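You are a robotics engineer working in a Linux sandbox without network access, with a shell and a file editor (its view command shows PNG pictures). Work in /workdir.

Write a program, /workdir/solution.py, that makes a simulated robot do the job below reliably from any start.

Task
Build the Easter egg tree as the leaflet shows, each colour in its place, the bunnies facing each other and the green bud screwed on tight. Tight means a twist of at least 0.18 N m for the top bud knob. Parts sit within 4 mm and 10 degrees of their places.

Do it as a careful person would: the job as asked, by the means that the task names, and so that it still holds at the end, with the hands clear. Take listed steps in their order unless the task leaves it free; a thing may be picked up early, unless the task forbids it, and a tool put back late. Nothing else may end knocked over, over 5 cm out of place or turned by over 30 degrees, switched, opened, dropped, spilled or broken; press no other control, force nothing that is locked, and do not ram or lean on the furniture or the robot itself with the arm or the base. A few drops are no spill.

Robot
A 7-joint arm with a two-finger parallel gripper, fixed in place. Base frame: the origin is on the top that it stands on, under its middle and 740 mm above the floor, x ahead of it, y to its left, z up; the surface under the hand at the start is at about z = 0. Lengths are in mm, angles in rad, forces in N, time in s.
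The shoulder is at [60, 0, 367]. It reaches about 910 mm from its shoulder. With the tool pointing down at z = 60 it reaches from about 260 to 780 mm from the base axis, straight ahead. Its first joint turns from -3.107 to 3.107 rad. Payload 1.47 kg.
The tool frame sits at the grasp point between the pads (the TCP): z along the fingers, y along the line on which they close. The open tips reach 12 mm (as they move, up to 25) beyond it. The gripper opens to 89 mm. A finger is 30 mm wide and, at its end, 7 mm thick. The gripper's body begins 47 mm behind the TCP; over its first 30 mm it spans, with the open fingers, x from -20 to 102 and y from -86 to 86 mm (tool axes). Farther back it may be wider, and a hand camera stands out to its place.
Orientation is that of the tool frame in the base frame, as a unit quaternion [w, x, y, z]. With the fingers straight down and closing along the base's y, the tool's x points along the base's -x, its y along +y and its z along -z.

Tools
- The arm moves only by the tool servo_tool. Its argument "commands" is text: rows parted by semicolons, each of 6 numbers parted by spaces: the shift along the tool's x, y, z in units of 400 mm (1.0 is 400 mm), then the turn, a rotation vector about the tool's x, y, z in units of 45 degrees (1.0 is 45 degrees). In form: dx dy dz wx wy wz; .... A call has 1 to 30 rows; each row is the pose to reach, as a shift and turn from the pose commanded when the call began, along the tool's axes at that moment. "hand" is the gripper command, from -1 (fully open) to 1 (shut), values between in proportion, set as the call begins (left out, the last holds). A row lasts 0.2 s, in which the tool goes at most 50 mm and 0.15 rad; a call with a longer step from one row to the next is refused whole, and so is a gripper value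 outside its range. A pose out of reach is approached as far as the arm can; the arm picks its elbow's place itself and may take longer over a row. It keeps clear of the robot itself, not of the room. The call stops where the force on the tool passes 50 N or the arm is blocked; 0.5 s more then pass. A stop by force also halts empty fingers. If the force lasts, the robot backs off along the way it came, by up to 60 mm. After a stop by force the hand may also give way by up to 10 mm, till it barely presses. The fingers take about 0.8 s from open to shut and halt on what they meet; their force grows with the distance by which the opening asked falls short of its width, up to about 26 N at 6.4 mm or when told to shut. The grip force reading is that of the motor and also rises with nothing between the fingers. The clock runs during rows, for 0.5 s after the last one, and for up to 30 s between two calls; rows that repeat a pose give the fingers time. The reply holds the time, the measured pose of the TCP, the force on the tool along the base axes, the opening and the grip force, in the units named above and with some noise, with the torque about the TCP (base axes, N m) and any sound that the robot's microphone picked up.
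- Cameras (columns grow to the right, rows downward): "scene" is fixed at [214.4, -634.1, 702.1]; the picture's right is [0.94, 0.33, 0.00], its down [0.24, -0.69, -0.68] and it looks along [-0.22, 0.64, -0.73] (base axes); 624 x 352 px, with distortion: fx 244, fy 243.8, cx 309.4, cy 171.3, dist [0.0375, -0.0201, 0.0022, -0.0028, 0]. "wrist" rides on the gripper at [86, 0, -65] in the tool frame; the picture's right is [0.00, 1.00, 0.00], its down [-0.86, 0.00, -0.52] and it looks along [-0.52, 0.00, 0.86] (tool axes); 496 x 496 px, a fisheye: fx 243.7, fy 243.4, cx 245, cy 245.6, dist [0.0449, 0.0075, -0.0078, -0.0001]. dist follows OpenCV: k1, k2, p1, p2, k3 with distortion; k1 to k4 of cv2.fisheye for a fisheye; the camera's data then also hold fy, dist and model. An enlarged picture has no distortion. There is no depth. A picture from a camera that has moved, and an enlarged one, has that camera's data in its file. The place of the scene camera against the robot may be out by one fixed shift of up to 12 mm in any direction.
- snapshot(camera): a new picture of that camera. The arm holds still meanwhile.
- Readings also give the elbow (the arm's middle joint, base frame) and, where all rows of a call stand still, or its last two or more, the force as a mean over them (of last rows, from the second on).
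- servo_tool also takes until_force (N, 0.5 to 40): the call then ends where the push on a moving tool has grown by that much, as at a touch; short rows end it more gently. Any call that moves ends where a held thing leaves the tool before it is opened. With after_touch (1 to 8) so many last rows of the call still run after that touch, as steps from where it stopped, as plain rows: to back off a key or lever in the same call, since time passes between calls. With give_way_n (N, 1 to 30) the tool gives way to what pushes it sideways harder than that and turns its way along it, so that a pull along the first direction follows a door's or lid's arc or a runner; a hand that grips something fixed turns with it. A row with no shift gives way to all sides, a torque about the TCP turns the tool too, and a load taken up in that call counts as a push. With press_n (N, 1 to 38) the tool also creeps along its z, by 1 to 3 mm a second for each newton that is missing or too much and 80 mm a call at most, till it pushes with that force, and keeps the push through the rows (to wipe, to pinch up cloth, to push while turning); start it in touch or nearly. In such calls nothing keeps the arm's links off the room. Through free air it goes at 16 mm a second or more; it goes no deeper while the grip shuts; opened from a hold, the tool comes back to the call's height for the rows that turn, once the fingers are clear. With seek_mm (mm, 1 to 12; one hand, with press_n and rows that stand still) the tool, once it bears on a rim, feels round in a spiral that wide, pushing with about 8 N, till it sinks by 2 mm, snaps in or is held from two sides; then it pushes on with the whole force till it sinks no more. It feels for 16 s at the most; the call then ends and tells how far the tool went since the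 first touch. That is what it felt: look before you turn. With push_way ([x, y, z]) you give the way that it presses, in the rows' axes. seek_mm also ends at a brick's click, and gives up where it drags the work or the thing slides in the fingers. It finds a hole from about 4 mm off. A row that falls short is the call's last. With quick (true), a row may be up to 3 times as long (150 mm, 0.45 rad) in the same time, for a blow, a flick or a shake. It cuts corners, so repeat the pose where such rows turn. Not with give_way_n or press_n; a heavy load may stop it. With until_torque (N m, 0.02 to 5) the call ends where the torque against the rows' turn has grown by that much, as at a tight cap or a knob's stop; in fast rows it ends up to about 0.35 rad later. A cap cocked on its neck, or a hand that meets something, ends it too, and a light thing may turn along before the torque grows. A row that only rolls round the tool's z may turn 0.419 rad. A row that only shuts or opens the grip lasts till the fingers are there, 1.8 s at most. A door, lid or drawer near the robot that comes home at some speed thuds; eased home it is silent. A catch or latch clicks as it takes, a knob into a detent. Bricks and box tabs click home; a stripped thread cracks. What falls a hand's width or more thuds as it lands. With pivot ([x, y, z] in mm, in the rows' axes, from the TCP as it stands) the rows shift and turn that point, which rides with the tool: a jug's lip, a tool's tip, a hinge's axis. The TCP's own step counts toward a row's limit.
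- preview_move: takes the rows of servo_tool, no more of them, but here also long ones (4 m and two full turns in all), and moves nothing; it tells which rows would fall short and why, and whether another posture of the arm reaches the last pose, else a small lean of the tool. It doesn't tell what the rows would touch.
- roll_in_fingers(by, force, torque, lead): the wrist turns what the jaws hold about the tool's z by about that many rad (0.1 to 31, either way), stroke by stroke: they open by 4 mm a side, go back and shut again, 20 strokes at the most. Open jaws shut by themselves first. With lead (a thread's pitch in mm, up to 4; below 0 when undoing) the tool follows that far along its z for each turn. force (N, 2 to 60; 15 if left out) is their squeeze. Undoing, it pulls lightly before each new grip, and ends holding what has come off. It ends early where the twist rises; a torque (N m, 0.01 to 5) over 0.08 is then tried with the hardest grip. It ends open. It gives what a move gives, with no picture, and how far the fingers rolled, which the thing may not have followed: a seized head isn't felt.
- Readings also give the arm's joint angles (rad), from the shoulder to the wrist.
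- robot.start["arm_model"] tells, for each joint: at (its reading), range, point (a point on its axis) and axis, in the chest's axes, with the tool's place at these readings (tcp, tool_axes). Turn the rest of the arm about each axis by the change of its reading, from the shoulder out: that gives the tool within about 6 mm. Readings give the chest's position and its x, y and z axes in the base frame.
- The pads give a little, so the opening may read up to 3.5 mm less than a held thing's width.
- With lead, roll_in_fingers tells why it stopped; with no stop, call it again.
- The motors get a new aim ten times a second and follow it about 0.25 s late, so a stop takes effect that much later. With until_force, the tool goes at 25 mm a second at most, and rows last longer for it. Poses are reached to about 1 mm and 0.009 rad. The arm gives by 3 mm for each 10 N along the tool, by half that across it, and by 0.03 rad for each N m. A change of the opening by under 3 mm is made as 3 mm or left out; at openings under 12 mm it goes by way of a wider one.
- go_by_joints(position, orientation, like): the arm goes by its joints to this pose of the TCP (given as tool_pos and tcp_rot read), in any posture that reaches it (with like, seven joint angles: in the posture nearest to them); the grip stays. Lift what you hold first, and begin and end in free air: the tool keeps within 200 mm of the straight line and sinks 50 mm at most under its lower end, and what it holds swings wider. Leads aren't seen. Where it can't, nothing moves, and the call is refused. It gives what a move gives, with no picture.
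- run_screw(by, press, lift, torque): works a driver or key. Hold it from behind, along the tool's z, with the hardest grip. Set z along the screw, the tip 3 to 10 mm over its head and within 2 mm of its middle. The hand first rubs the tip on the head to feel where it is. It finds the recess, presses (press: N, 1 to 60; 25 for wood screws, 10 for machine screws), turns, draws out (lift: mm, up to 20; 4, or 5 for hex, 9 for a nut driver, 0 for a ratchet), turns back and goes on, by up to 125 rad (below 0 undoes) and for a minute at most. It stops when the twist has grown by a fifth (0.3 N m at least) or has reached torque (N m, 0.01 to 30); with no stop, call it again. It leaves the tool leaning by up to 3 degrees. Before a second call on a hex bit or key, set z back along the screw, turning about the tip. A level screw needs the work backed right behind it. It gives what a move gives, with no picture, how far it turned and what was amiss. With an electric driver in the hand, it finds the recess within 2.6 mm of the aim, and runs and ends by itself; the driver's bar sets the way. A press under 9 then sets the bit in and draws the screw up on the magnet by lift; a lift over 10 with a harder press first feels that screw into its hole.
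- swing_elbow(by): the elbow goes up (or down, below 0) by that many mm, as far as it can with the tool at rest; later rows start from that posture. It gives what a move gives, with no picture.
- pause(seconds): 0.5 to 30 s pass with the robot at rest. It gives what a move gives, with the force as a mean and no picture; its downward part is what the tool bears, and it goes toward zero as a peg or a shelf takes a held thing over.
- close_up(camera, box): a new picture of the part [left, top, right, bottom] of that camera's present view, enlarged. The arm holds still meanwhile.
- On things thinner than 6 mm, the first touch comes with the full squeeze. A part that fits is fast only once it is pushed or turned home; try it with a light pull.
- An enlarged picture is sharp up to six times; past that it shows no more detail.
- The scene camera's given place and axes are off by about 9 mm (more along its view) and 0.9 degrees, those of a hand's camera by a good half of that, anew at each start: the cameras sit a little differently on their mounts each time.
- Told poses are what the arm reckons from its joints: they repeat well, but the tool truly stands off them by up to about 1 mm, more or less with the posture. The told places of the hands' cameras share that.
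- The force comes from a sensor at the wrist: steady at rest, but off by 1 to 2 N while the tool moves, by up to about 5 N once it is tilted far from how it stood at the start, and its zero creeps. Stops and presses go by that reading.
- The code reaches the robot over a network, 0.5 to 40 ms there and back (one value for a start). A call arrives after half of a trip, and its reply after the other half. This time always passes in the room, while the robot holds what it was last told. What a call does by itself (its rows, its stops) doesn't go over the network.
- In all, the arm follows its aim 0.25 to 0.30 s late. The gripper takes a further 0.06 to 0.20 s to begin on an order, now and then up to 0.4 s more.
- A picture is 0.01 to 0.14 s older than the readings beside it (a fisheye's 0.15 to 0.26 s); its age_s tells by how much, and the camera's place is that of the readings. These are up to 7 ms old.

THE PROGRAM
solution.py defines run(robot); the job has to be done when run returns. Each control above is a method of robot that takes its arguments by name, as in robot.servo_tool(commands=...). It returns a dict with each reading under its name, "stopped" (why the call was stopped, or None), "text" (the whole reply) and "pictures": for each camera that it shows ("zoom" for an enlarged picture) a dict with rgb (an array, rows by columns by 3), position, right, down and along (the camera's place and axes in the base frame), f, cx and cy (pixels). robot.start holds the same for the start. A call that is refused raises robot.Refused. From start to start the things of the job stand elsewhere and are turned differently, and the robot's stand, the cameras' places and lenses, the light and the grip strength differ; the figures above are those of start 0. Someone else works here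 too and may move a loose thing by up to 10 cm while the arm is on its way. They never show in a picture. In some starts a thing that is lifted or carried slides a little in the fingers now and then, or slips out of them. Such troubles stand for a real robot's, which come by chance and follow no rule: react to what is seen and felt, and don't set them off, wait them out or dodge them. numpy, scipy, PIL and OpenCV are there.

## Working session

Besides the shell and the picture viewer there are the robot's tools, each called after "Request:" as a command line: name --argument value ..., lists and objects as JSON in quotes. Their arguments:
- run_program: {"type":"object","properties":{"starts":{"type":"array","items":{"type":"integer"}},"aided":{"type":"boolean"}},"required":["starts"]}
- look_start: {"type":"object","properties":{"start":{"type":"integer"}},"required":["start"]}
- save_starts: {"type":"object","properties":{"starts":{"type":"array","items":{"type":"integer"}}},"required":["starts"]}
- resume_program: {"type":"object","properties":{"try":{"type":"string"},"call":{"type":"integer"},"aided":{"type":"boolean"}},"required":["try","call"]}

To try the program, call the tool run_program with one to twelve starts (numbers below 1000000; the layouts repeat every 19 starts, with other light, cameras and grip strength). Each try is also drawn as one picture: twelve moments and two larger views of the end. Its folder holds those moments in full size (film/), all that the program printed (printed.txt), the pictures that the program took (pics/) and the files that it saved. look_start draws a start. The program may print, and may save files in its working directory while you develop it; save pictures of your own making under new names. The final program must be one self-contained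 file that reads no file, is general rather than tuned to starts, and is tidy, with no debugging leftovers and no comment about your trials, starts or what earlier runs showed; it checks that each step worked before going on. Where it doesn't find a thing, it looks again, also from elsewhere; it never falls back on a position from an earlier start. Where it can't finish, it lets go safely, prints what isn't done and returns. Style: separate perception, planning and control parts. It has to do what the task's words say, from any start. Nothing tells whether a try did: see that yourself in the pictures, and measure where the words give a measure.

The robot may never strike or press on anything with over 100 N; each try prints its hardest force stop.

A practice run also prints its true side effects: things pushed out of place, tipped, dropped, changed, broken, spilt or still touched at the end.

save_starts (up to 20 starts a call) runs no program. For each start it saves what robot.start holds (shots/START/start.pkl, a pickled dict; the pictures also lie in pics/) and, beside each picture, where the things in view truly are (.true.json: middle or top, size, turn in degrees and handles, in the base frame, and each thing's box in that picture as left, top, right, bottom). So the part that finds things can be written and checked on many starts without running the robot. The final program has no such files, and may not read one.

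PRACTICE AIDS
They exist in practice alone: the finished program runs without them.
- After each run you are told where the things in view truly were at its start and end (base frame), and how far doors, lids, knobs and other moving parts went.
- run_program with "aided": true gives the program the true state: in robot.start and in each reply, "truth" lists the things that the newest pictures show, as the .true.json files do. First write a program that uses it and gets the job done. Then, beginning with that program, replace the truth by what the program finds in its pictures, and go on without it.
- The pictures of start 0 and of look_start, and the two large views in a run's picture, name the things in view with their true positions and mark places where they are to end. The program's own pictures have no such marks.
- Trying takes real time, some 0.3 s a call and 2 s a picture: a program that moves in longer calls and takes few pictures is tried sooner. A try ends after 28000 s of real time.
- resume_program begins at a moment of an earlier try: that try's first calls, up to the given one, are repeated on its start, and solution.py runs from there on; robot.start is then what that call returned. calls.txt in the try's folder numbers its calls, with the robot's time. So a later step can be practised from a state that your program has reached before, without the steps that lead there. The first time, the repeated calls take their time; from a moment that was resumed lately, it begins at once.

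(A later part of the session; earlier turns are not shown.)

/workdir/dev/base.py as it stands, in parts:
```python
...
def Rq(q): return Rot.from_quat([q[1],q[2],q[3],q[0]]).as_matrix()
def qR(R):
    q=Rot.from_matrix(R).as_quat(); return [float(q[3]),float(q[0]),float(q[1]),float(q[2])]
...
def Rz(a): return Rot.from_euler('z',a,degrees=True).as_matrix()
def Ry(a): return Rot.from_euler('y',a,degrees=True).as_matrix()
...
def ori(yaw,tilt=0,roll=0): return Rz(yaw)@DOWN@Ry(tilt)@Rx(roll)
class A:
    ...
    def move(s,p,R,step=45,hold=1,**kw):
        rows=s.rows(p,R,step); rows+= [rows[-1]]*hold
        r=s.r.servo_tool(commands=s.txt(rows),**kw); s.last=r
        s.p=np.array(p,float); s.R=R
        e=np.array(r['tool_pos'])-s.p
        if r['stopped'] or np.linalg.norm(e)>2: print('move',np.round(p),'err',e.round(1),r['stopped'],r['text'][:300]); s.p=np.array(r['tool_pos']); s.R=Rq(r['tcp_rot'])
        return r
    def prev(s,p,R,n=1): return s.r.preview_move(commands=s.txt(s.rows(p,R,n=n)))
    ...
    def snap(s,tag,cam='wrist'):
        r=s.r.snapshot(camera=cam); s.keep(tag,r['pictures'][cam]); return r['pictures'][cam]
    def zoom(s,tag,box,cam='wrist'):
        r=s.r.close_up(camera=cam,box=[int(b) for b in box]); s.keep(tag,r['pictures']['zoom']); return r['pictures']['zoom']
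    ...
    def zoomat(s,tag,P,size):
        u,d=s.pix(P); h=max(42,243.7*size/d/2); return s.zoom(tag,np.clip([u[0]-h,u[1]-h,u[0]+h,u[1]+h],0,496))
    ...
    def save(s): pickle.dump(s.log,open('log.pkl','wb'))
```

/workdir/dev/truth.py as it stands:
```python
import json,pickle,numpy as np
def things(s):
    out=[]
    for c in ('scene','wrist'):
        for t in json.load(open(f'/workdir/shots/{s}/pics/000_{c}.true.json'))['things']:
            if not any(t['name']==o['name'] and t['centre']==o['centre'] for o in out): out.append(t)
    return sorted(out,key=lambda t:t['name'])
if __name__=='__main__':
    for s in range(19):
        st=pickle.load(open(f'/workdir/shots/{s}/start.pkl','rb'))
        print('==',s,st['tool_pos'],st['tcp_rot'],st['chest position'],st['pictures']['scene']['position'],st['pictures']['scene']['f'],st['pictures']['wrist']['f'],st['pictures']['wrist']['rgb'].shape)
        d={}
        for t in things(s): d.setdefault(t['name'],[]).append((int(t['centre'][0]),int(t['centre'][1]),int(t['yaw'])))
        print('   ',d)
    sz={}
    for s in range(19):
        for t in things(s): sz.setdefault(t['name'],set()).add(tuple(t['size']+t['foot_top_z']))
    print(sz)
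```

```bash
cd /workdir; ls runs/004_start8; cat > dev/view.py <<'E'
import pickle,cv2,numpy as np,sys
def mont(L,c,size=None,labels=None):
    if size: L=[cv2.resize(i,(size,int(size*i.shape[0]/i.shape[1])),interpolation=cv2.INTER_AREA if size<i.shape[1] else cv2.INTER_CUBIC) for i in L]
    h=max(i.shape[0] for i in L); w=max(i.shape[1] for i in L)
    L=[np.pad(i,((0,h-i.shape[0]),(0,w-i.shape[1]),(0,0))).copy() for i in L]
    if labels:
        for i,l in zip(L,labels): cv2.putText(i,str(l),(3,14),0,.5,(255,255,0),1)
    L=L+[np.zeros_like(L[0])]*((-len(L))%c)
    return np.vstack([np.hstack(L[i:i+c]) for i in range(0,len(L),c)])
def out(L,c,name='a',size=None,labels=None): cv2.imwrite(f'/workdir/tmp/{name}.png',mont(L,c,size,labels)[...,::-1])
E
cd dev; python3 - <<'E'
from view import *
L=pickle.load(open('../runs/004_start8/log.pkl','rb'))
print([(i,l['tag']) for i,l in enumerate(L)])
out([l['pic']['rgb'] for l in L[:3]],3,'a')
ix=[4,5,6,7,9,10,12,17,38,39,42,45,46,48,49,50]
out([L[i]['pic']['rgb'] for i in ix],4,'b',420,ix)
E
```

```text
calls.txt
film
film.png
log.pkl
pics
printed.txt
solution.py
[(0, 'leaf'), (1, 'leaf'), (2, 'leaf'), (3, 'stand'), (4, 'stand'), (5, 'holes'), (6, 'holes'), (7, 'post'), (8, 'stand'), (9, 'stand'), (10, 'holes'), (11, 'holes'), (12, 'post'), (13, 'stand'), (14, 'stand'), (15, 'holes'), (16, 'holes'), (17, 'post'), (18, 'stand'), (19, 'stand'), (20, 'holes'), (21, 'holes'), (22, 'post'), (23, 'stand'), (24, 'stand'), (25, 'holes'), (26, 'holes'), (27, 'post'), (28, 'stand'), (29, 'stand'), (30, 'holes'), (31, 'holes'), (32, 'post'), (33, 'stand'), (34, 'stand'), (35, 'holes'), (36, 'holes'), (37, 'post'), (38, 'bunny'), (39, 'bunny'), (40, 'egg'), (41, 'bunny'), (42, 'bunny'), (43, 'egg'), (44, 'bunny'), (45, 'bunny'), (46, 'egg'),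 (47, 'br'), (48, 'br'), (49, 'br'), (50, 'br'), (51, 'br'), (52, 'br'), (53, 'br'), (54, 'br'), (55, 'sl'), (56, 'sl'), (57, 'br'), (58, 'sl'), (59, 'sl'), (60, 'br')]
```

View /workdir/tmp/a.png

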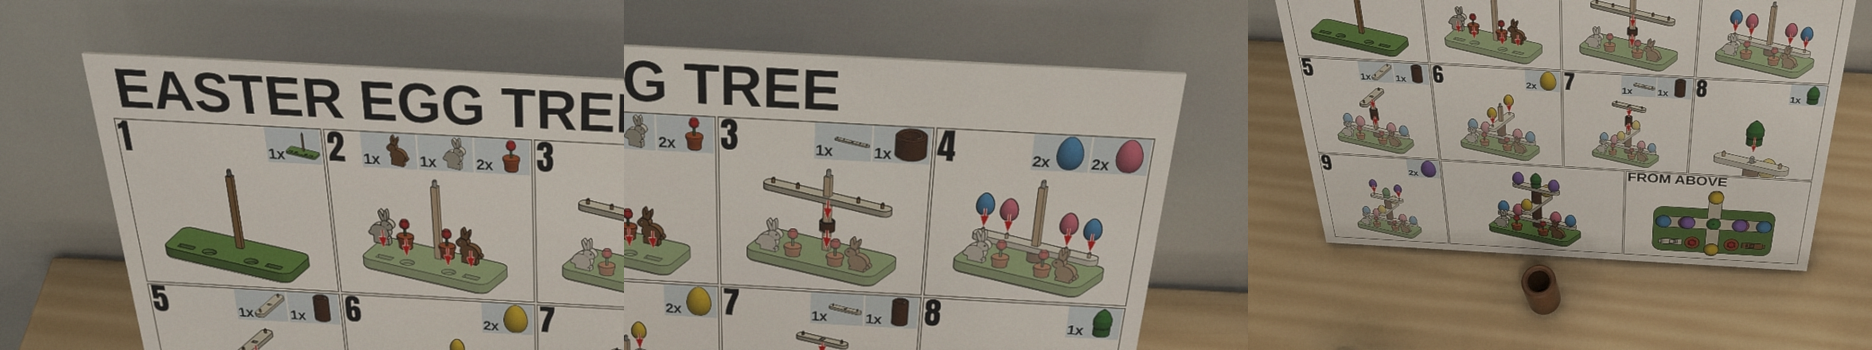

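View /workdir/tmp/b.png

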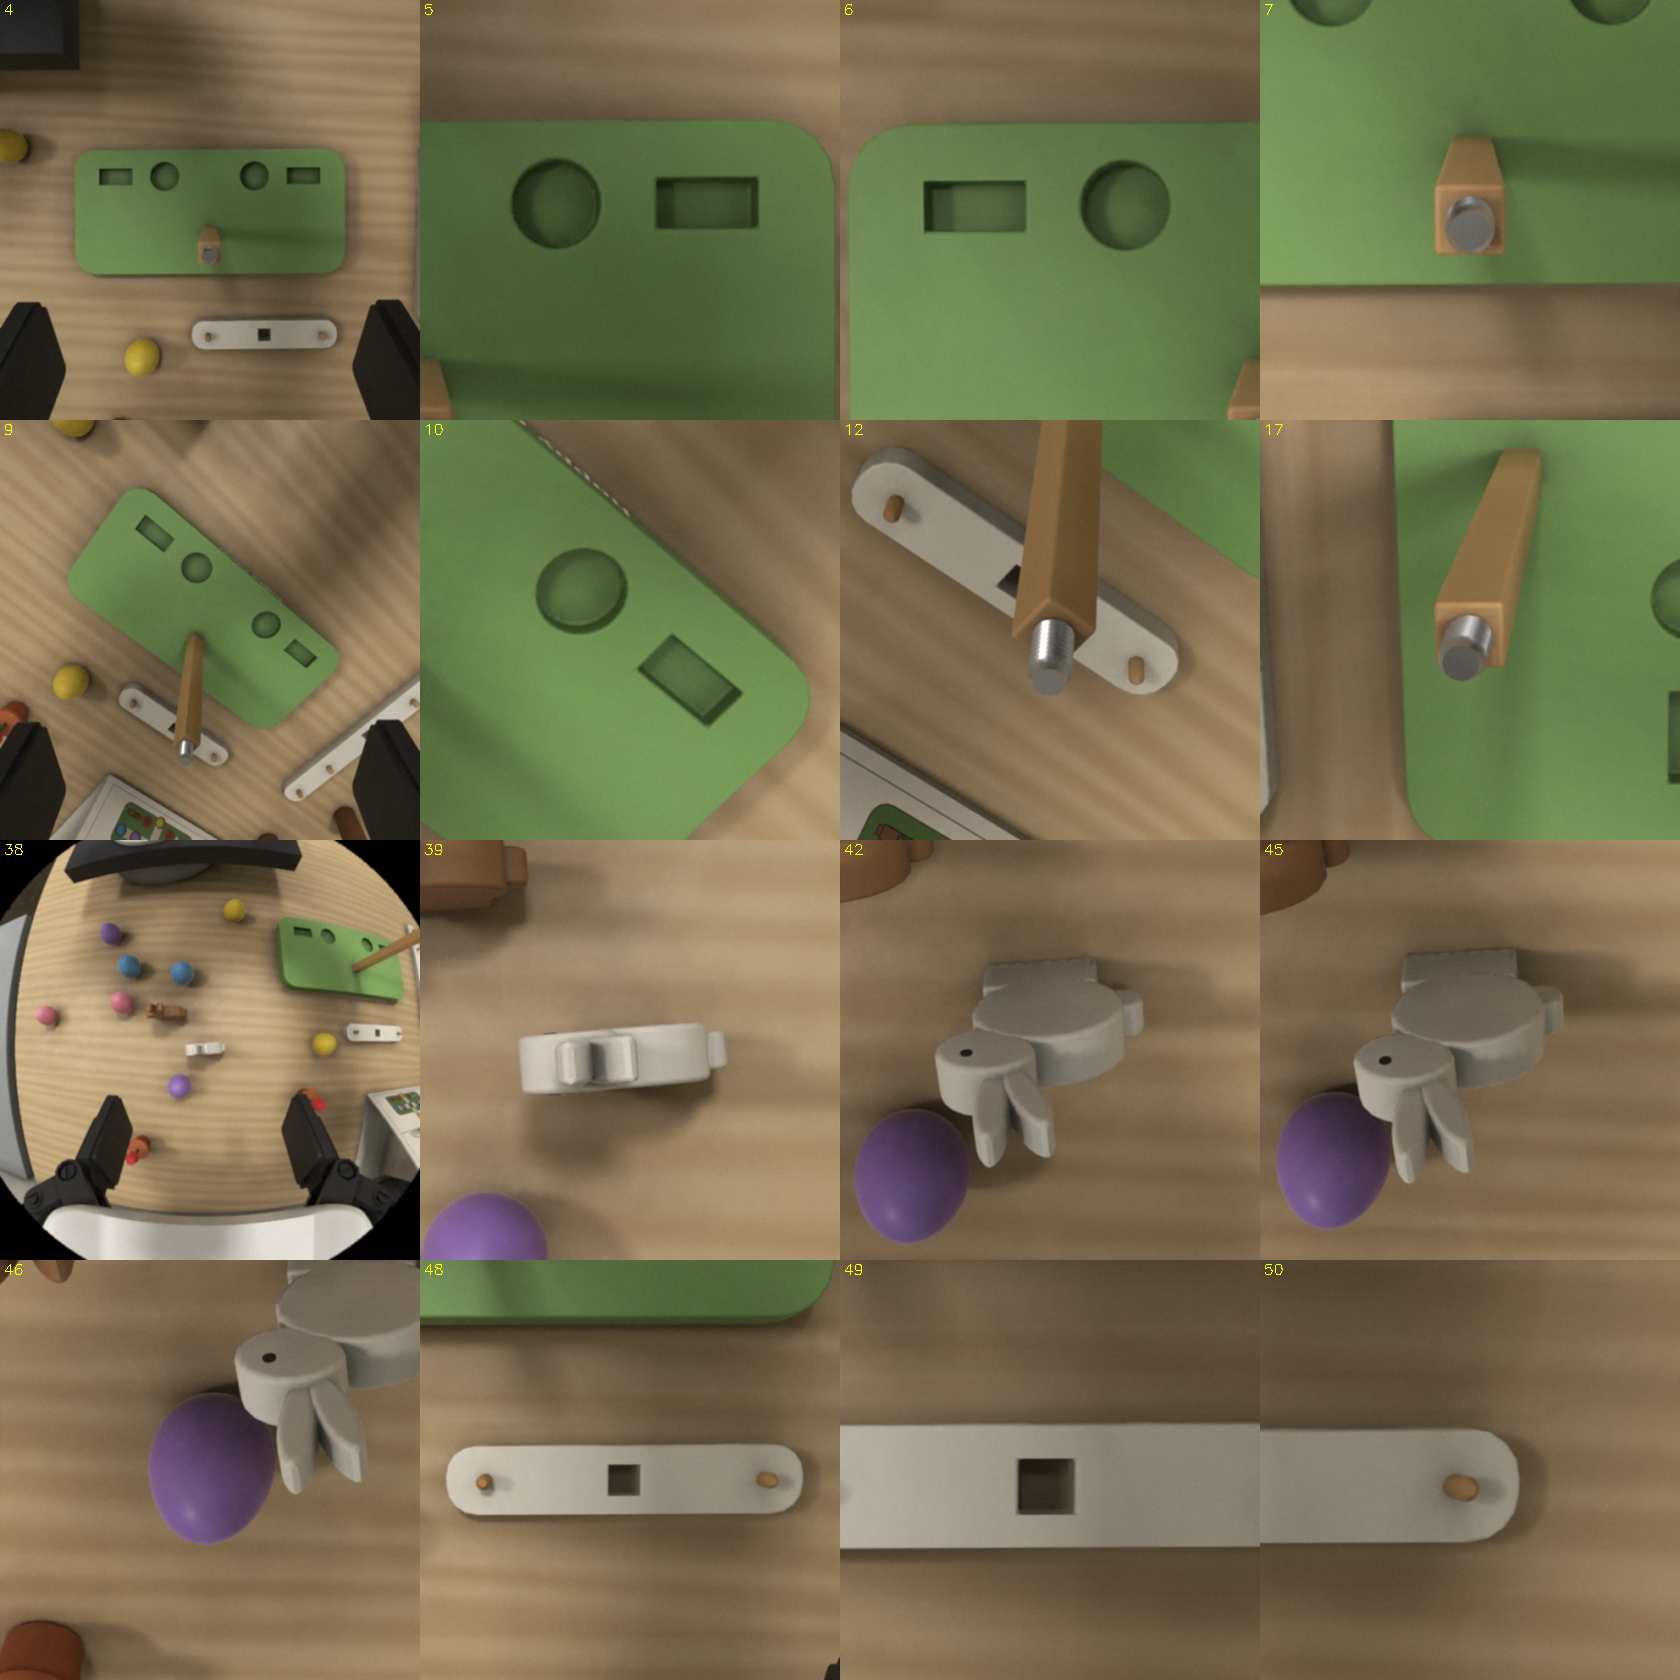

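```bash
cd /workdir
cat > dev/kin.py <<'E'
import numpy as np
def skew(a): return np.array([[0,-a[2],a[1]],[a[2],0,-a[0]],[-a[1],a[0],0.]])
class Kin:
    def __init__(s,start):
        m=start['arm_model']; C=np.array(start['chest axes']).T; c=np.array(start['chest position'])
        s.at=np.array(m['at']); s.lim=np.array(m['range']); s.pt=np.array(m['point'])@C.T+c
        s.ax=np.array(m['axis'])@C.T; s.ax/=np.linalg.norm(s.ax,axis=1)[:,None]
        s.tcp=C@np.array(m['tcp'])+c; s.R0=C@np.array(m['tool_axes']).T
        s.K=np.array([skew(a) for a in s.ax]); s.K2=s.K@s.K
    def fk(s,q):
        q=np.atleast_2d(q); n=len(q); R=np.tile(np.eye(3),(n,1,1)); t=np.zeros((n,3)); P=[];A=[]
        for i in range(7):
            P.append(R@s.pt[i]+t); A.append(R@s.ax[i]); d=(q[:,i]-s.at[i])[:,None,None]
            Ri=np.eye(3)+np.sin(d)*s.K[i]+(1-np.cos(d))*s.K2[i]
            R=R@Ri; t=P[-1]-R@s.pt[i]
        return R@s.tcp+t,R@s.R0,np.stack(P,1),np.stack(A,1)
E
cd dev; python3 - <<'E'
from kin import *; import pickle
np.set_printoptions(precision=2,suppress=True)
for s in (0,8):
    k=Kin(pickle.load(open(f'../shots/{s}/start.pkl','rb')))
    p,R,P,A=k.fk(np.zeros(7)); print(p,R,np.c_[P[0],A[0]])
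L=pickle.load(open('../runs/004_start8/log.pkl','rb'))
for l in L[3::6]: print(k.fk(l['q'])[0]-l['pos'])
E
cd ..; cat dev/base.py > solution.py; cat >> solution.py <<'E'
def run(robot):
    a=A(robot)
    r=robot.go_by_joints(position=[400,0,300],orientation=qR(ori(180)),like=[0,0,0,2.2,0,1,0]); print(r['text'])
    a.last=r; a.p=np.array([400,0,300.]); a.R=ori(180)
    for x in (300,270,240,210,180):
        for tilt in (0,20):
            r=a.prev([x,0,45],ori(180,tilt)); print(x,tilt,r['text'])
    print(r.keys())
    cam=robot.start['pictures']['scene']
    for yaw,tilt in ((180,0),(180,25),(240,20),(120,20)):
        a.move([400,0,230],ori(yaw,tilt)); a.snap('plate'); a.zoom('plate',[100,40,400,340])
    # gripper seen from the scene camera
    P=cam['position']+430*cam['along']; print(P,cam['position'],cam['along'])
    v=cam['along']; 
    z=np.array([0,0,-1.]); z=cam['down']
    for k,(name,y) in enumerate((('side',v),('front',-cam['right']))):
        R=np.c_[np.cross(y,z),y,z]
        try:
            r=robot.go_by_joints(position=list(P+90*z),orientation=qR(R)); print(r['text'])
        except robot.Refused as e: print(e); continue
        a.last=r; a.p=P+90*z; a.R=R
        for h in (-1,0.25):
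            a.move(a.p,a.R,hand=h,hold=6); a.snap(name,'scene'); a.zoom(name,[cam['cx']-150,cam['cy']-90,cam['cx']+150,cam['cy']+79],'scene')
    a.save()
E
```

```text
[[ -40.89    0.03 1249.21]] [[[-1. -0. -0.]
  [ 0. -1.  0.]
  [-0.  0.  1.]]] [[  60.1    -0.02  366.9     0.      0.      1.  ]
 [  60.1    -0.02  366.9     0.      1.      0.  ]
 [  60.11    0.02  659.94   -0.      0.      1.  ]
 [ 112.6    -0.07  659.94    0.      1.     -0.  ]
 [  35.07   -0.03 1002.44   -0.      0.      1.  ]
 [  35.07   -0.03 1002.44    0.      1.     -0.  ]
 [ -40.89    0.07 1099.41   -0.      0.      1.  ]]
[[ -41.      0.02 1249.44]] [[[-1. -0.  0.]
  [ 0. -1. -0.]
  [ 0. -0.  1.]]] [[  60.      0.08  367.1     0.      0.      1.  ]
 [  60.      0.08  367.1     0.      1.      0.  ]
 [  60.      0.04  660.13    0.     -0.      1.  ]
 [ 112.49    0.02  660.11    0.      1.      0.  ]
 [  35.01    0.03 1002.65    0.     -0.      1.  ]
 [  35.01    0.03 1002.65    0.      1.      0.  ]
 [ -41.01    0.05 1099.64    0.     -0.      1.  ]]
[[ 0.2  -0.18  0.26]]
[[0.09 0.14 0.06]]
[[ 0.28 -0.21 -0.37]]
[[ 0.21 -0.24  0.27]]
[[-0.04  0.03  0.15]]
[[-0.41  0.   -0.22]]
[[ 0.32 -0.27  0.17]]
[[ 0.2  -0.05  0.43]]
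[[-0.12 -0.04 -0.01]]
[[ 0.58 -0.16  0.33]]
```

Request:
run_program --starts '[3]'

```text
start 3: the program ran to its end; ended at 28 s after 37 calls; force stops 0; side effects: none; picture: runs/005_start3/film.png
truly, at the start (base frame, mm): tree stand middle [249.0, 32.0, 97.0], turned -78.0 degrees; short trunk sleeve middle [321.0, 229.0, 11.0], turned 100.0 degrees; long branch middle [432.0, 109.0, 12.0], turned 83.0 degrees; painted egg middle [401.0, -152.0, 21.0], turned -104.0 degrees; painted egg middle [332.0, -451.0, 21.0], turned 93.0 degrees; painted egg middle [299.0, -166.0, 21.0], turned 178.0 degrees; painted egg middle [288.0, -376.0, 21.0], turned -58.0 degrees; long trunk sleeve middle [289.0, 353.0, 25.0], turned -103.0 degrees; medium branch middle [110.0, 385.0, 12.0], turned -17.0 degrees; painted egg middle [221.0, -376.0, 21.0], turned -24.0 degrees; painted egg middle [156.0, -260.0, 21.0], turned -32.0 degrees; long trunk sleeve middle [121.0, 290.0, 25.0], turned -20.0 degrees; short branch middle [291.0, 291.0, 12.0], turned 3.0 degrees; painted egg middle [239.0, -465.0, 21.0], turned 150.0 degrees; painted egg middle [457.0, -140.0, 21.0], turned -77.0 degrees; wooden bunny middle [399.0, -79.0, 38.0], turned -107.0 degrees
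truly, at the end (base frame, mm): tree stand middle [249.0, 32.0, 97.0], turned -78.0 degrees; short trunk sleeve middle [321.0, 229.0, 11.0], turned 100.0 degrees; long branch middle [432.0, 109.0, 12.0], turned 83.0 degrees; long trunk sleeve middle [289.0, 353.0, 25.0], turned -103.0 degrees; medium branch middle [110.0, 385.0, 12.0], turned -17.0 degrees; painted egg middle [156.0, -260.0, 21.0], turned -32.0 degrees; long trunk sleeve middle [121.0, 290.0, 25.0], turned -20.0 degrees; short branch middle [291.0, 291.0, 12.0], turned 3.0 degrees; painted egg middle [239.0, -465.0, 21.0], turned 150.0 degrees; painted egg middle [457.0, -140.0, 21.0], turned -77.0 degrees; wooden bunny middle [399.0, -79.0, 38.0], turned -107.0 degrees; potted wooden tulip middle [525.0, -15.0, 31.0], turned -162.0 degrees; top bud knob middle [371.0, 365.0, 16.0], turned -45.0 degrees; leaflet middle [581.0, 317.0, 133.0], turned -89.0 degrees
clock: 3.6
tool_pos: [399.7, -0.1, 300.1]
tcp_rot: [0.0, 1.0, -0.001, 0.0]
contact_force: [0.1, 0.0, -0.2]
ft_torque: [0.01, 0.03, 0.0]
finger_gap: 88.7
grip_force: 0.1
joint angles: [-0.03, -0.415, 0.026, 2.525, 0.014, 1.03, -0.01]
elbow: [-9.9, 3.1, 656.0]
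chest position: [-0.2, 0.0, 367.0]
chest axes: [[1.0, 0.0, 0.0], [0.0, 1.0, 0.0], [0.0, 0.0, 1.0]]
300 0 every row is in reach
300 20 every row is in reach
270 0 every row is in reach
270 20 every row is in reach
240 0 every row is in reach
240 20 would fall short: row 1 (row 1: the arm would meet the robot's body; short by 11.0 mm and 0.017 rad; no clear posture reaches the last pose from here; it does with the tool turned by [0.244, 0.0, 0.087] rad about the base axes)
210 0 every row is in reach
210 20 would fall short: row 1 (row 1: the arm would meet the robot's body; short by 135.0 mm and 0.157 rad; no clear posture reaches the last pose from here; it does with the tool turned by [0.0, 0.262, 0.0] rad about the base axes)
180 0 would fall short: row 1 (row 1: the arm would meet the robot's body; short by 93.0 mm and 0.0 rad; no clear posture reaches the last pose from here; it does with the tool turned by [0.0, 0.262, 0.0] rad about the base axes)
180 20 would fall short: row 1 (row 1: joint 4 at its end (1 is at the shoulder); short by 156.0 mm and 0.175 rad; no clear posture reaches the last pose from here)
dict_keys(['stopped', 'text', 'would fall short', 'pictures'])
[227.796 289.195 317.363] [220.4 488.5 698.3] [ 0.0172 -0.4635 -0.8859]
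clock: 15.7
tool_pos: [225.0, 369.3, 276.2]
tcp_rot: [-0.519, 0.855, 0.015, -0.01]
contact_force: [-0.3, 0.4, -0.1]
ft_torque: [0.01, -0.02, -0.03]
finger_gap: 88.7
grip_force: 0.0
joint angles: [0.168, 0.141, 0.387, 2.862, -1.122, -0.974, 1.696]
elbow: [145.0, 35.1, 650.0]
chest position: [-0.2, 0.0, 367.0]
chest axes: [[1.0, 0.0, 0.0], [0.0, 1.0, 0.0], [0.0, 0.0, 1.0]]
clock: 22.8
tool_pos: [225.0, 368.7, 275.4]
tcp_rot: [-0.373, 0.594, 0.616, 0.358]
contact_force: [-0.3, 0.3, 0.0]
ft_torque: [0.0, -0.02, -0.04]
finger_gap: 33.3
grip_force: 0.0
joint angles: [0.75, 0.14, -0.194, 2.852, -1.134, -1.042, 0.173]
elbow: [133.8, 54.9, 649.9]
chest position: [-0.2, 0.0, 367.0]
chest axes: [[1.0, 0.0, 0.0], [0.0, 1.0, 0.0], [0.0, 0.0, 1.0]]
```

```bash
cd /workdir/dev; python3 - <<'E'
from view import *
L=pickle.load(open('../runs/005_start3/log.pkl','rb'))
print([(i,l['tag']) for i,l in enumerate(L)])
out([L[i]['pic']['rgb'] for i in (0,2,4,6)],4,'a')
out([L[i]['pic']['rgb'] for i in (9,11,13,15)],2,'b',936)
E
```

```text
[(0, 'plate'), (1, 'plate'), (2, 'plate'), (3, 'plate'), (4, 'plate'), (5, 'plate'), (6, 'plate'), (7, 'plate'), (8, 'side'), (9, 'side'), (10, 'side'), (11, 'side'), (12, 'front'), (13, 'front'), (14, 'front'), (15, 'front')]
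```

View /workdir/tmp/a.png

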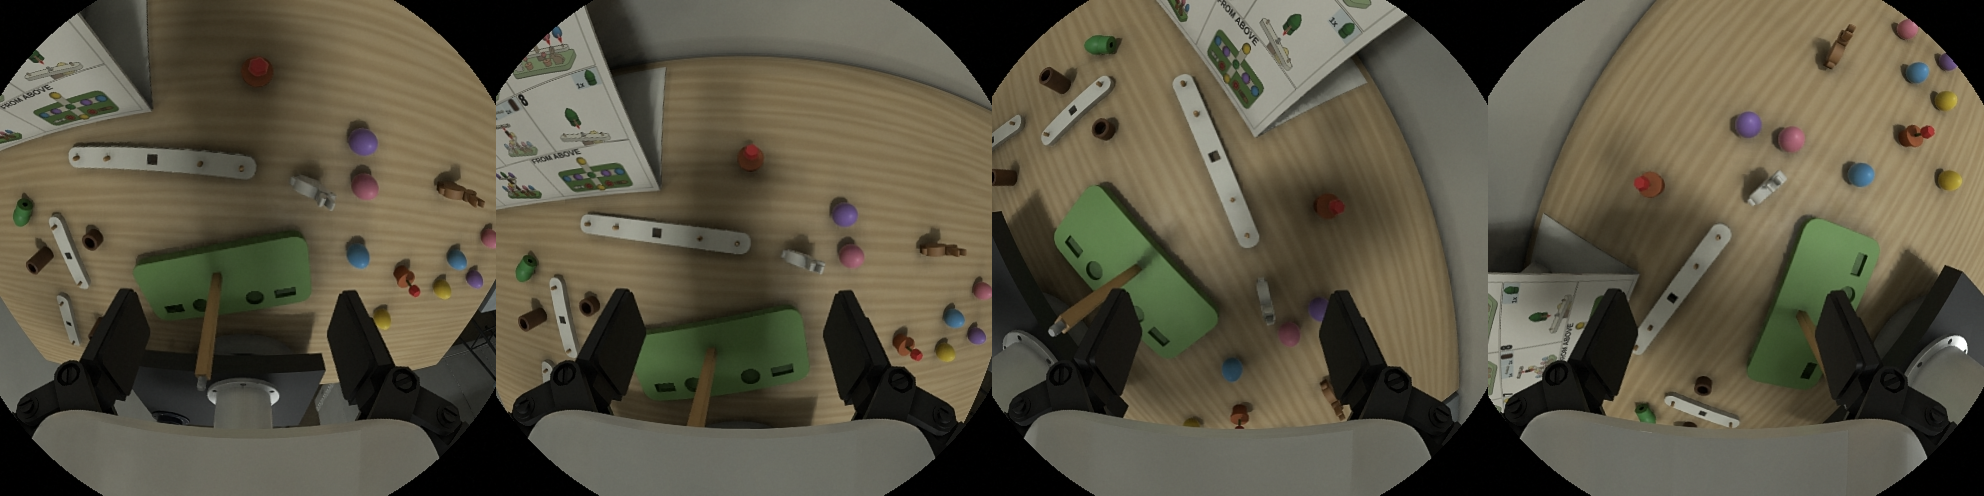

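View /workdir/tmp/b.png

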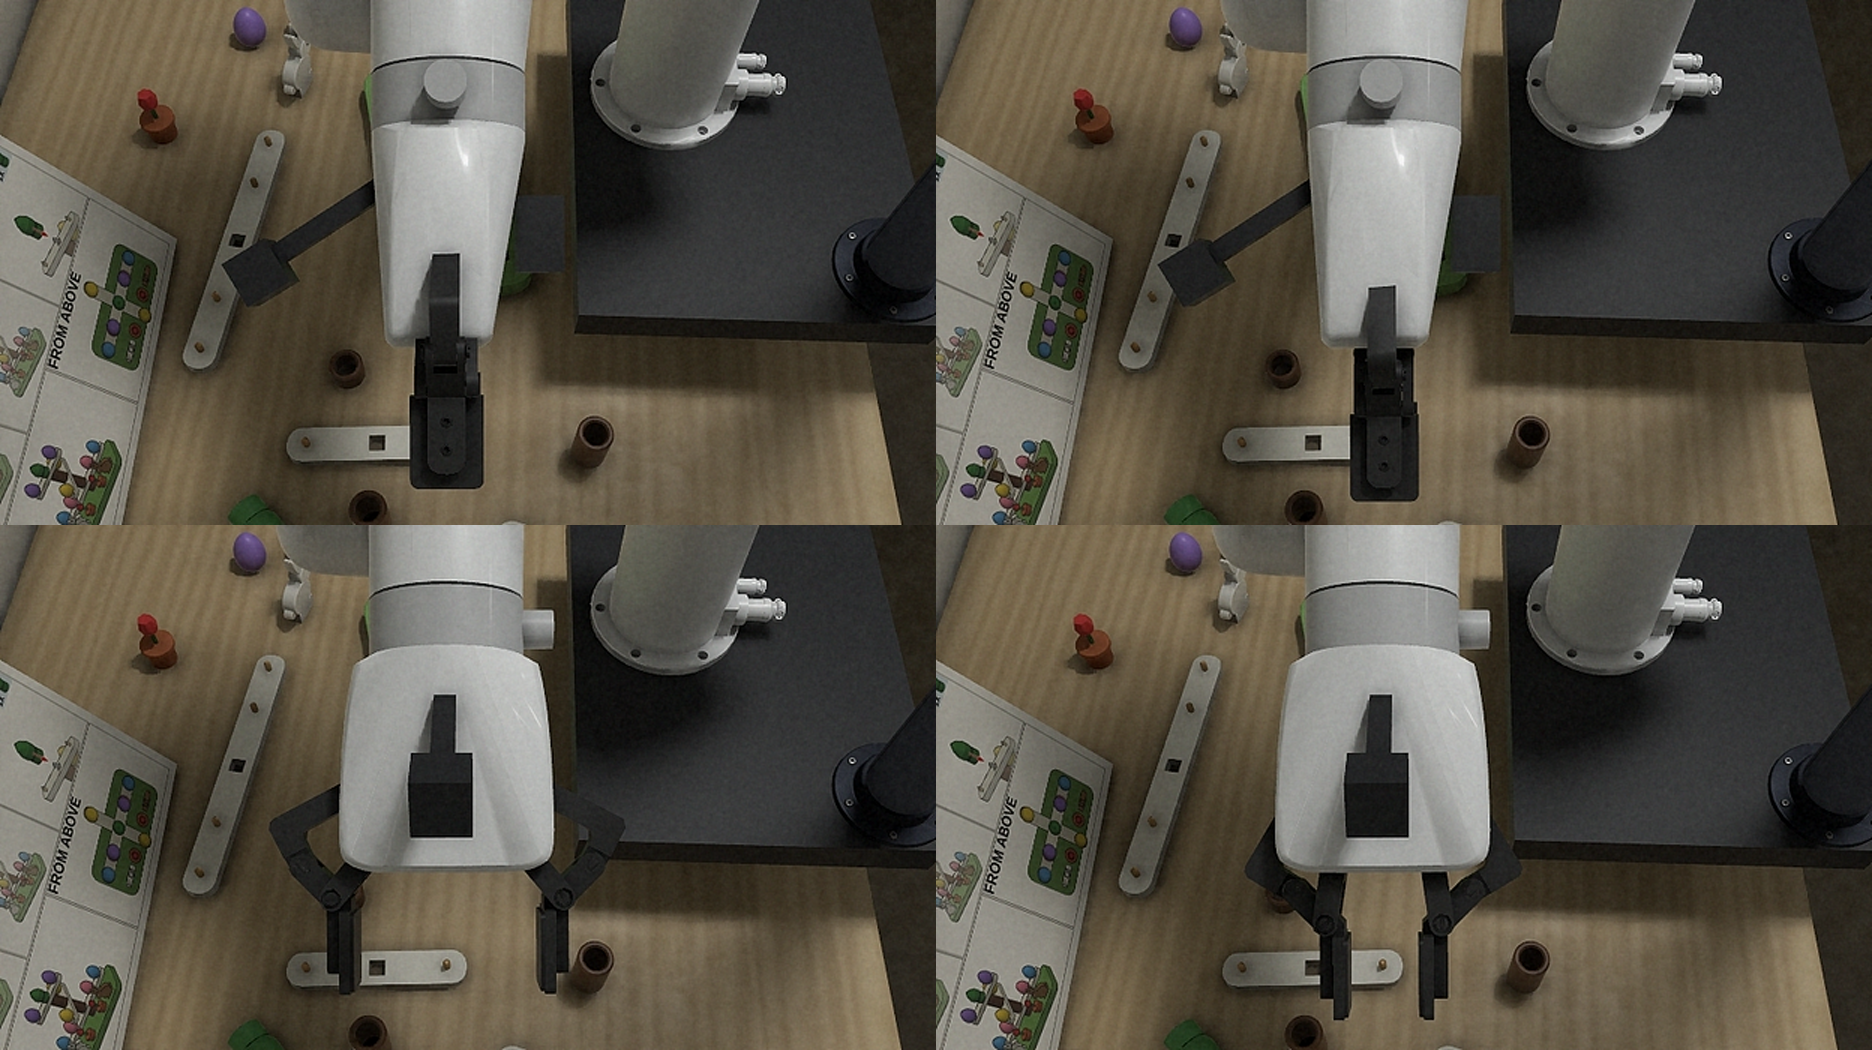

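```bash
cd /workdir
cat > dev/kin.py <<'E'
import numpy as np
def rot(axis,a):
    a=np.asarray(a,float); c,s=np.cos(a),np.sin(a); R=np.zeros(a.shape+(3,3)); i,j=(axis+1)%3,(axis+2)%3
    R[...,axis,axis]=1; R[...,i,i]=c; R[...,j,j]=c; R[...,j,i]=s; R[...,i,j]=-s; return R
def wrap(a): return (a+np.pi)%(2*np.pi)-np.pi
S=np.array([60,0,367.]); UP=np.array([52.5,0,293]); FORE=np.array([-77.5,0,342.5]); HAND=np.array([-76,0,247.]); FLIP=np.diag([-1.,-1,1])
LIM=np.array([[-3.05433, 3.05433], [-2.02458, 2.05949], [-3.05433, 3.05433], [-0.05236, 3.15905], [-3.05433, 3.05433], [-1.65806, 3.10669], [-3.05433, 3.05433]])
def frames(q):
    Rs=[];R=np.eye(3)
    for i in range(7): R=R@rot(1 if i%2 else 2,q[...,i]); Rs.append(R)
    E=S+Rs[2]@UP; W=E+Rs[3]@FORE
    return Rs,E,W,W+Rs[5]@HAND,Rs[6]@FLIP
def jac(q):
    Rs,E,W,p,R=frames(q); F=W+Rs[5]@(HAND*[1,0,0])
    J=[]
    for i,o in enumerate((S,S,S,E,W,W,F)):
        a=Rs[i][...,:,1 if i%2 else 2]; J.append(np.concatenate([np.cross(a,p-o)/300,a],-1))
    return np.stack(J,-1),p,R
def postures(p,R,q7=np.linspace(-3,3,121)):
    R6=R@FLIP@rot(2,-q7); W=p-R6@HAND-S; d=np.linalg.norm(W,axis=1); w=W/d[:,None]
    a,b=np.linalg.norm(UP),np.linalg.norm(FORE); c=(d*d-a*a-b*b)/(2*a*b)
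    q4=np.arccos(np.clip(c,-1,1))+np.arctan2(UP[0],UP[2])-np.arctan2(FORE[0],FORE[2])
    L=UP+rot(1,q4)@FORE; g=np.arctan2(L[:,0],L[:,2]); beta=q4-g
    a6=R6[:,:,1]; k=(w*a6).sum(1); e=a6-k[:,None]*w; ne=np.linalg.norm(e,axis=1); e/=ne[:,None]
    cs=-k/np.tan(beta)/ne; ok=(abs(c)<1)&(abs(cs)<1); out=[]
    for sg in (1,-1):
        m=cs[:,None]*e+sg*np.sqrt(np.clip(1-cs*cs,0,1))[:,None]*np.cross(w,e)
        R3=np.stack([m,np.cross(w,m),w],-1)@rot(1,-g); T=(R3@rot(1,q4)).transpose(0,2,1)@R6
        q5=np.arctan2(-T[:,0,1],T[:,1,1]); q6=np.arctan2(-T[:,2,0],T[:,2,2])
        for s2 in (1,-1):
            q=np.c_[np.arctan2(s2*R3[:,1,2],s2*R3[:,0,2]),s2*np.arccos(R3[:,2,2]),np.arctan2(s2*R3[:,2,1],-s2*R3[:,2,0]),q4,q5,q6,q7]
            out.append(q[ok])
    q=np.vstack(out); return q[((q>LIM[:,0])&(q<LIM[:,1])).all(1)]
E
cd dev; python3 - <<'E'
from kin import *; from base import *
np.set_printoptions(precision=2,suppress=True,linewidth=150)
q=postures(np.array([194,35,70.]),ori(90)); print(len(q)); f=frames(q); print(abs(f[3]-[194,35,70]).max(),abs(f[4]-ori(90)).max())
def follow(q,p,R,n=40):
    f=frames(q); p0,R0=f[3],f[4]; w=Rot.from_matrix(R0.T@R).as_rotvec()
    for k in range(1,n+1):
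        pt=p0+(p-p0)*k/n; Rt=R0@Rot.from_rotvec(w*k/n).as_matrix()
        for _ in range(2):
            J,pp,RR=jac(q); e=np.r_[(pt-pp)/300,Rot.from_matrix(Rt@RR.T).as_rotvec()]; q=q+np.linalg.pinv(J)@e
    return q
for run in ('005_start3','004_start8'):
    L=pickle.load(open(f'../runs/{run}/log.pkl','rb')); seen=[]
    for l in L:
        if not seen or np.abs(np.array(l['q'])-seen[-1]['q']).max()>.01: seen.append(l)
    for a,b in list(zip(seen,seen[1:]))[:4]:
        print(np.array(b['q']),follow(np.array(a['q']),np.array(b['pos']),Rq(b['rot'])))
E
```

```text
149
5.314859663485549e-12 1.741886201136743e-14
[-0.02 -0.53  0.03  3.02  0.03  0.22 -0.02] [-0.02 -0.53  0.03  3.02  0.03  0.22 -0.01]
[ 0.54 -0.49 -0.74  2.78  0.01  0.61 -1.21] [ 0.51 -0.48 -0.71  2.78  0.04  0.61 -1.23]
[-0.43 -0.45  0.62  2.78 -0.13  0.61  1.3 ] [-0.44 -0.45  0.62  2.78 -0.13  0.61  1.3 ]
[ 0.17  0.14  0.39  2.86 -1.12 -0.98  1.69] [ 2.29 -1.18 -1.29  2.99  0.7  -0.5  -0.15]
[-1.23 -1.28  1.34  1.92  1.18  2.22  3.06] [-1.18 -1.05  1.46  1.94  1.05  2.02  3.15]
[-0.89 -1.84  0.98  2.28  1.24  2.32  2.34] [-0.68 -1.48  1.13  2.31  1.09  1.97  2.49]
[-0.9  -1.77  1.07  2.04  1.11  2.15  1.59] [-0.9  -1.77  1.07  2.04  1.12  2.15  1.59]
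[-0.89 -1.91  0.99  2.09  1.18  2.17  1.27] [-0.82 -1.79  1.08  2.1   1.12  2.05  1.32]
```

```bash
cd /workdir; cat dev/base.py dev/kin.py > solution.py; cat >> solution.py <<'E'
def run(robot):
    a=A(robot); T=[]
    def note(r):
        for t in r.get('truth',[]):
            if not any(t['name']==o['name'] and t['centre']==o['centre'] for o in T): T.append(t)
    note(robot.start)
    for x in range(150,600,90):
        for y in (90,160,230): note(robot.close_up(camera='scene',box=[x,y,min(624,x+120),y+80]))
    for t in T:
        if not any(k in t['name'] for k in ('egg','branch','sleeve')): print({k:v for k,v in t.items() if k!='box'})
    pickle.dump(T,open('truth.pkl','wb'))
    def go(p,R):
        q=postures(np.array(p,float),R)
        if not len(q): print('none',p); return False
        f=frames(q); W=f[2]
        cost=(np.maximum(0,.3-np.minimum(q-LIM[:,0],LIM[:,1]-q))**2).sum(1)*50+.3*q[:,2]**2+.1*q[:,4]**2+np.maximum(0,600-f[1][:,2])/100+np.maximum(0,180-np.hypot(W[:,0]-60,W[:,1]))/30
        q=q[cost.argmin()]
        try: r=robot.go_by_joints(position=[float(v) for v in p],orientation=qR(R),like=[float(v) for v in q])
        except robot.Refused as e: print('refused',np.round(p),str(e)[:80]); return False
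        a.last=r; a.p=np.array(p,float); a.R=R
        a.last=robot.pause(seconds=.5); return True
    def look(P,dist,yaw,tilt):
        R=ori(yaw,tilt); c=np.array(P)-dist*(R@np.array([-.517,0,.856])); p=c-R@np.array([86.5,0,-64.4])
        if a.p[2]<300: a.move([a.p[0],a.p[1],310],a.R)
        if not go([p[0],p[1],max(p[2],310)],R): return False
        if p[2]<310: a.move(p,R,hold=3)
        return True
    St=np.array([257,323,22.])
    for yaw,tilt,dist in ((180,10,340),(130,-10,380),(270,-5,380),(310,10,340),(90,20,340),(0,25,340),(230,-15,420)):
        if not look(St+[0,0,40],dist,yaw,tilt): continue
        a.snap('stand'); a.zoomat('stand',St+[0,0,40],310)
        for P in (St+[-20,70,0],St+[-20,-70,0]): a.zoomat('stand',P,170)
        a.zoomat('stand',St+[15,0,160],70)
    look([330,-300,0],250,180,0)
    for h in (-1,-.3,.25,.7):
        a.move(a.p,a.R,hand=h,hold=6); a.snap('finger'); a.zoom('finger',[105,220,385,420])
        a.zoomat('finger',a.p+a.R@[0,a.last['finger_gap']/2,5],60); a.zoomat('finger',a.p+a.R@[0,-a.last['finger_gap']/2,5],60)
    a.move(a.p,a.R,hand=-1)
    def near(name,xy): return min((t for t in T if name in t['name']),key=lambda t:np.hypot(*(np.array(t['centre'][:2])-xy)))
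    for name,xy,size,views in (('egg',(349,-181),60,((180,31,160),(90,-10,200),(200,-42,280))),
        ('tulip',(560,0),80,((180,31,180),(90,-10,200),(70,-42,280),(270,-42,280))),
        ('bunny',(405,82),100,((180,31,200),(184,-42,280),(130,-20,240),(100,-20,260))),
        ('bud',(470,690),70,((330,31,200),(0,-10,240),(290,-10,240),(345,-42,300))),
        ('long trunk',(352,628),70,((330,31,170),(270,-10,200),(345,-42,280))),
        ('short trunk',(131,621),60,((270,31,170),(270,-10,200),(270,-42,260))),
        ('medium',(142,767),200,((300,31,220),(0,-10,250),(180,-25,260),(90,-10,260))),
        ('long br',(247,549),280,((270,31,280),(270,-10,300),(270,-35,300))),
        ('short br',(380,377),170,((180,31,300),(110,-5,360),(180,0,360)))):
        try: t=near(name,np.array(xy))
        except ValueError: print('no',name); continue
        for yaw,tilt,dist in views:
            if look(t['centre'],dist,yaw,tilt):
                a.zoomat(name,t['centre'],size)
                if size>150:
                    d=np.array([np.cos(np.radians(t['yaw'])),np.sin(np.radians(t['yaw'])),0])*size*.25
                    a.zoomat(name,t['centre']+d,size*.5); a.zoomat(name,t['centre']-d,size*.5)
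    for P,yaw in (([100,-80,80],130),([100,120,80],240),([130,0,80],180),([560,500,100],0),([560,450,100],330)):
        if look(P,460,yaw,0): a.snap('room'); a.zoom('room',[135,135,355,355])
    a.save()
E
```

```text
(no output)
```

Request:
run_program --starts '[8]' --aided true

```text
start 8: the program ran to its end; ended at 196 s after 201 calls; force stops 2, the hardest at 109 N; side effects: none; picture: runs/006_start8/film.png
truly, at the start (base frame, mm): tree stand middle [257.0, 323.0, 97.0], turned -90.0 degrees; short trunk sleeve middle [131.0, 621.0, 11.0], turned 82.0 degrees; long branch middle [247.0, 549.0, 12.0], turned -2.0 degrees; painted egg middle [338.0, -39.0, 21.0], turned -2.0 degrees; painted egg middle [349.0, -181.0, 21.0], turned 81.0 degrees; painted egg middle [283.0, -31.0, 21.0], turned 151.0 degrees; painted egg middle [299.0, 48.0, 21.0], turned 27.0 degrees; long trunk sleeve middle [352.0, 628.0, 25.0], turned -77.0 degrees; medium branch middle [142.0, 767.0, 12.0], turned -89.0 degrees; painted egg middle [191.0, 126.0, 21.0], turned -137.0 degrees; painted egg middle [399.0, 256.0, 21.0], turned -59.0 degrees; long trunk sleeve middle [448.0, 584.0, 25.0], turned -17.0 degrees; short branch middle [380.0, 377.0, 12.0], turned -90.0 degrees; painted egg middle [457.0, 44.0, 21.0], turned -152.0 degrees; painted egg middle [222.0, -70.0, 21.0], turned 38.0 degrees; wooden bunny middle [405.0, 82.0, 38.0], turned -86.0 degrees
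truly, at the end (base frame, mm): tree stand middle [257.0, 323.0, 97.0], turned -90.0 degrees; short trunk sleeve middle [131.0, 621.0, 11.0], turned 82.0 degrees; long branch middle [247.0, 549.0, 12.0], turned -2.0 degrees; painted egg middle [338.0, -39.0, 21.0], turned -2.0 degrees; painted egg middle [349.0, -181.0, 21.0], turned 81.0 degrees; painted egg middle [283.0, -31.0, 21.0], turned 151.0 degrees; painted egg middle [299.0, 48.0, 21.0], turned 27.0 degrees; long trunk sleeve middle [410.0, 590.0, 25.0], turned -82.0 degrees; medium branch middle [142.0, 767.0, 12.0], turned -89.0 degrees; painted egg middle [191.0, 126.0, 21.0], turned -137.0 degrees; painted egg middle [399.0, 256.0, 21.0], turned -59.0 degrees; long trunk sleeve middle [448.0, 584.0, 25.0], turned -17.0 degrees; short branch middle [380.0, 377.0, 12.0], turned -90.0 degrees; painted egg middle [457.0, 44.0, 21.0], turned -152.0 degrees; painted egg middle [222.0, -70.0, 21.0], turned 38.0 degrees; wooden bunny middle [405.0, 82.0, 38.0], turned -86.0 degrees
{'name': 'tree stand', 'centre': [257.0, 323.0, 97.0], 'size': [260.0, 120.0, 194.0], 'yaw': -90.0, 'tilt': 0, 'foot_top_z': [0.0, 194.0]}
{'name': 'wooden bunny', 'centre': [405.0, 82.0, 38.0], 'size': [51.0, 14.0, 76.0], 'yaw': -86.0, 'tilt': 0, 'foot_top_z': [0.0, 76.0]}
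solution.py:71: RuntimeWarning: invalid value encountered in arccos
  q=np.c_[np.arctan2(s2*R3[:,1,2],s2*R3[:,0,2]),s2*np.arccos(R3[:,2,2]),np.arctan2(s2*R3[:,2,1],-s2*R3[:,2,0]),q4,q5,q6,q7]
move [ 500. -126.  112.] err [ 1.2 -0.7 27.4] stopped in row 6: the arm was blocked; the commanded pose is now the measured one clock: 81.4
tool_pos: [501.1, -126.8, 139.7]
tcp_rot: [0.06, 0.92, 0.162, -0.352]
contact_force: [-0.3, 1.2, 0.3]
ft_torque: [-0.15, -0.05, 0.12]
finger_gap: 88.8
grip_force: 0.0
joint angles: [-0.099, 0.744, -0.028, 1.574, -0.29, 1.497, -0.353]
elbow: [295.8, -25.0, 547.0]
joints allow a turn about
no tulip
move [565.  93. 129.] err [104.  104.3 284.3] stopped in row 2: the force on the tool passed its limit at 50 N (the readings are from after the stop); the commanded pose is now the measured one clock: 96.9
tool_pos: [669.2, 197.5, 413.6]
tcp_rot: [-0.246, 0.824, 0.227, 0.457]
contact_force: [-5.3, -0.1, 3.0]
ft_torque: [-0.08, -0.07, -0.09]
finger_gap: 87.6
grip_force: 0.1
joint angles: [0.192, 0.115, 0.066, 1.991, 1.562, 0.44, -1.593]
elbow: [143.0, 19.9, 652.0]
joints allow a turn about 
no bud
none [np.float64(352.00000000000006), np.float64(663.1888764007344), 310]
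none [np.float64(196.8908288884943), np.float64(669.5613771379889), 310]
none [np.float64(131.0), np.float64(656.1888764007344), 310]
none [np.float64(131.00000000000003), np.float64(762.4411967385938), 310]
none [np.float64(73.9217011797553), np.float64(767.0), 310]
none [np.float64(252.27157343170532), np.float64(767.0), 310]
none [np.float64(247.00000000000003), np.float64(649.9677212397548), 310]
none [np.float64(247.00000000000003), np.float64(715.5499365921661), 310]
```

```bash
cd /workdir/dev; python3 - <<'E'
from view import *
L=pickle.load(open('../runs/006_start8/log.pkl','rb'))
import itertools
i=0
for k,g in itertools.groupby(L,key=lambda l:l['tag']): n=len(list(g)); print(k,i,i+n-1); i+=n
ix=[i for i,l in enumerate(L) if l['tag'] in('egg','bunny','long trunk','short trunk')]+[36,37,44,45]+[i for i,l in enumerate(L) if l['tag']=='room'][::2]
out([L[i]['pic']['rgb'] for i in ix],5,'b',380,ix)
f=cv2.imread('../runs/006_start8/film.png'); cv2.imwrite('../tmp/a.png',f[:600])
E
```

```text
stand 0 34
finger 35 50
egg 51 53
bunny 54 57
long trunk 58 58
short trunk 59 59
medium 60 65
long br 66 68
short br 69 77
room 78 87
```

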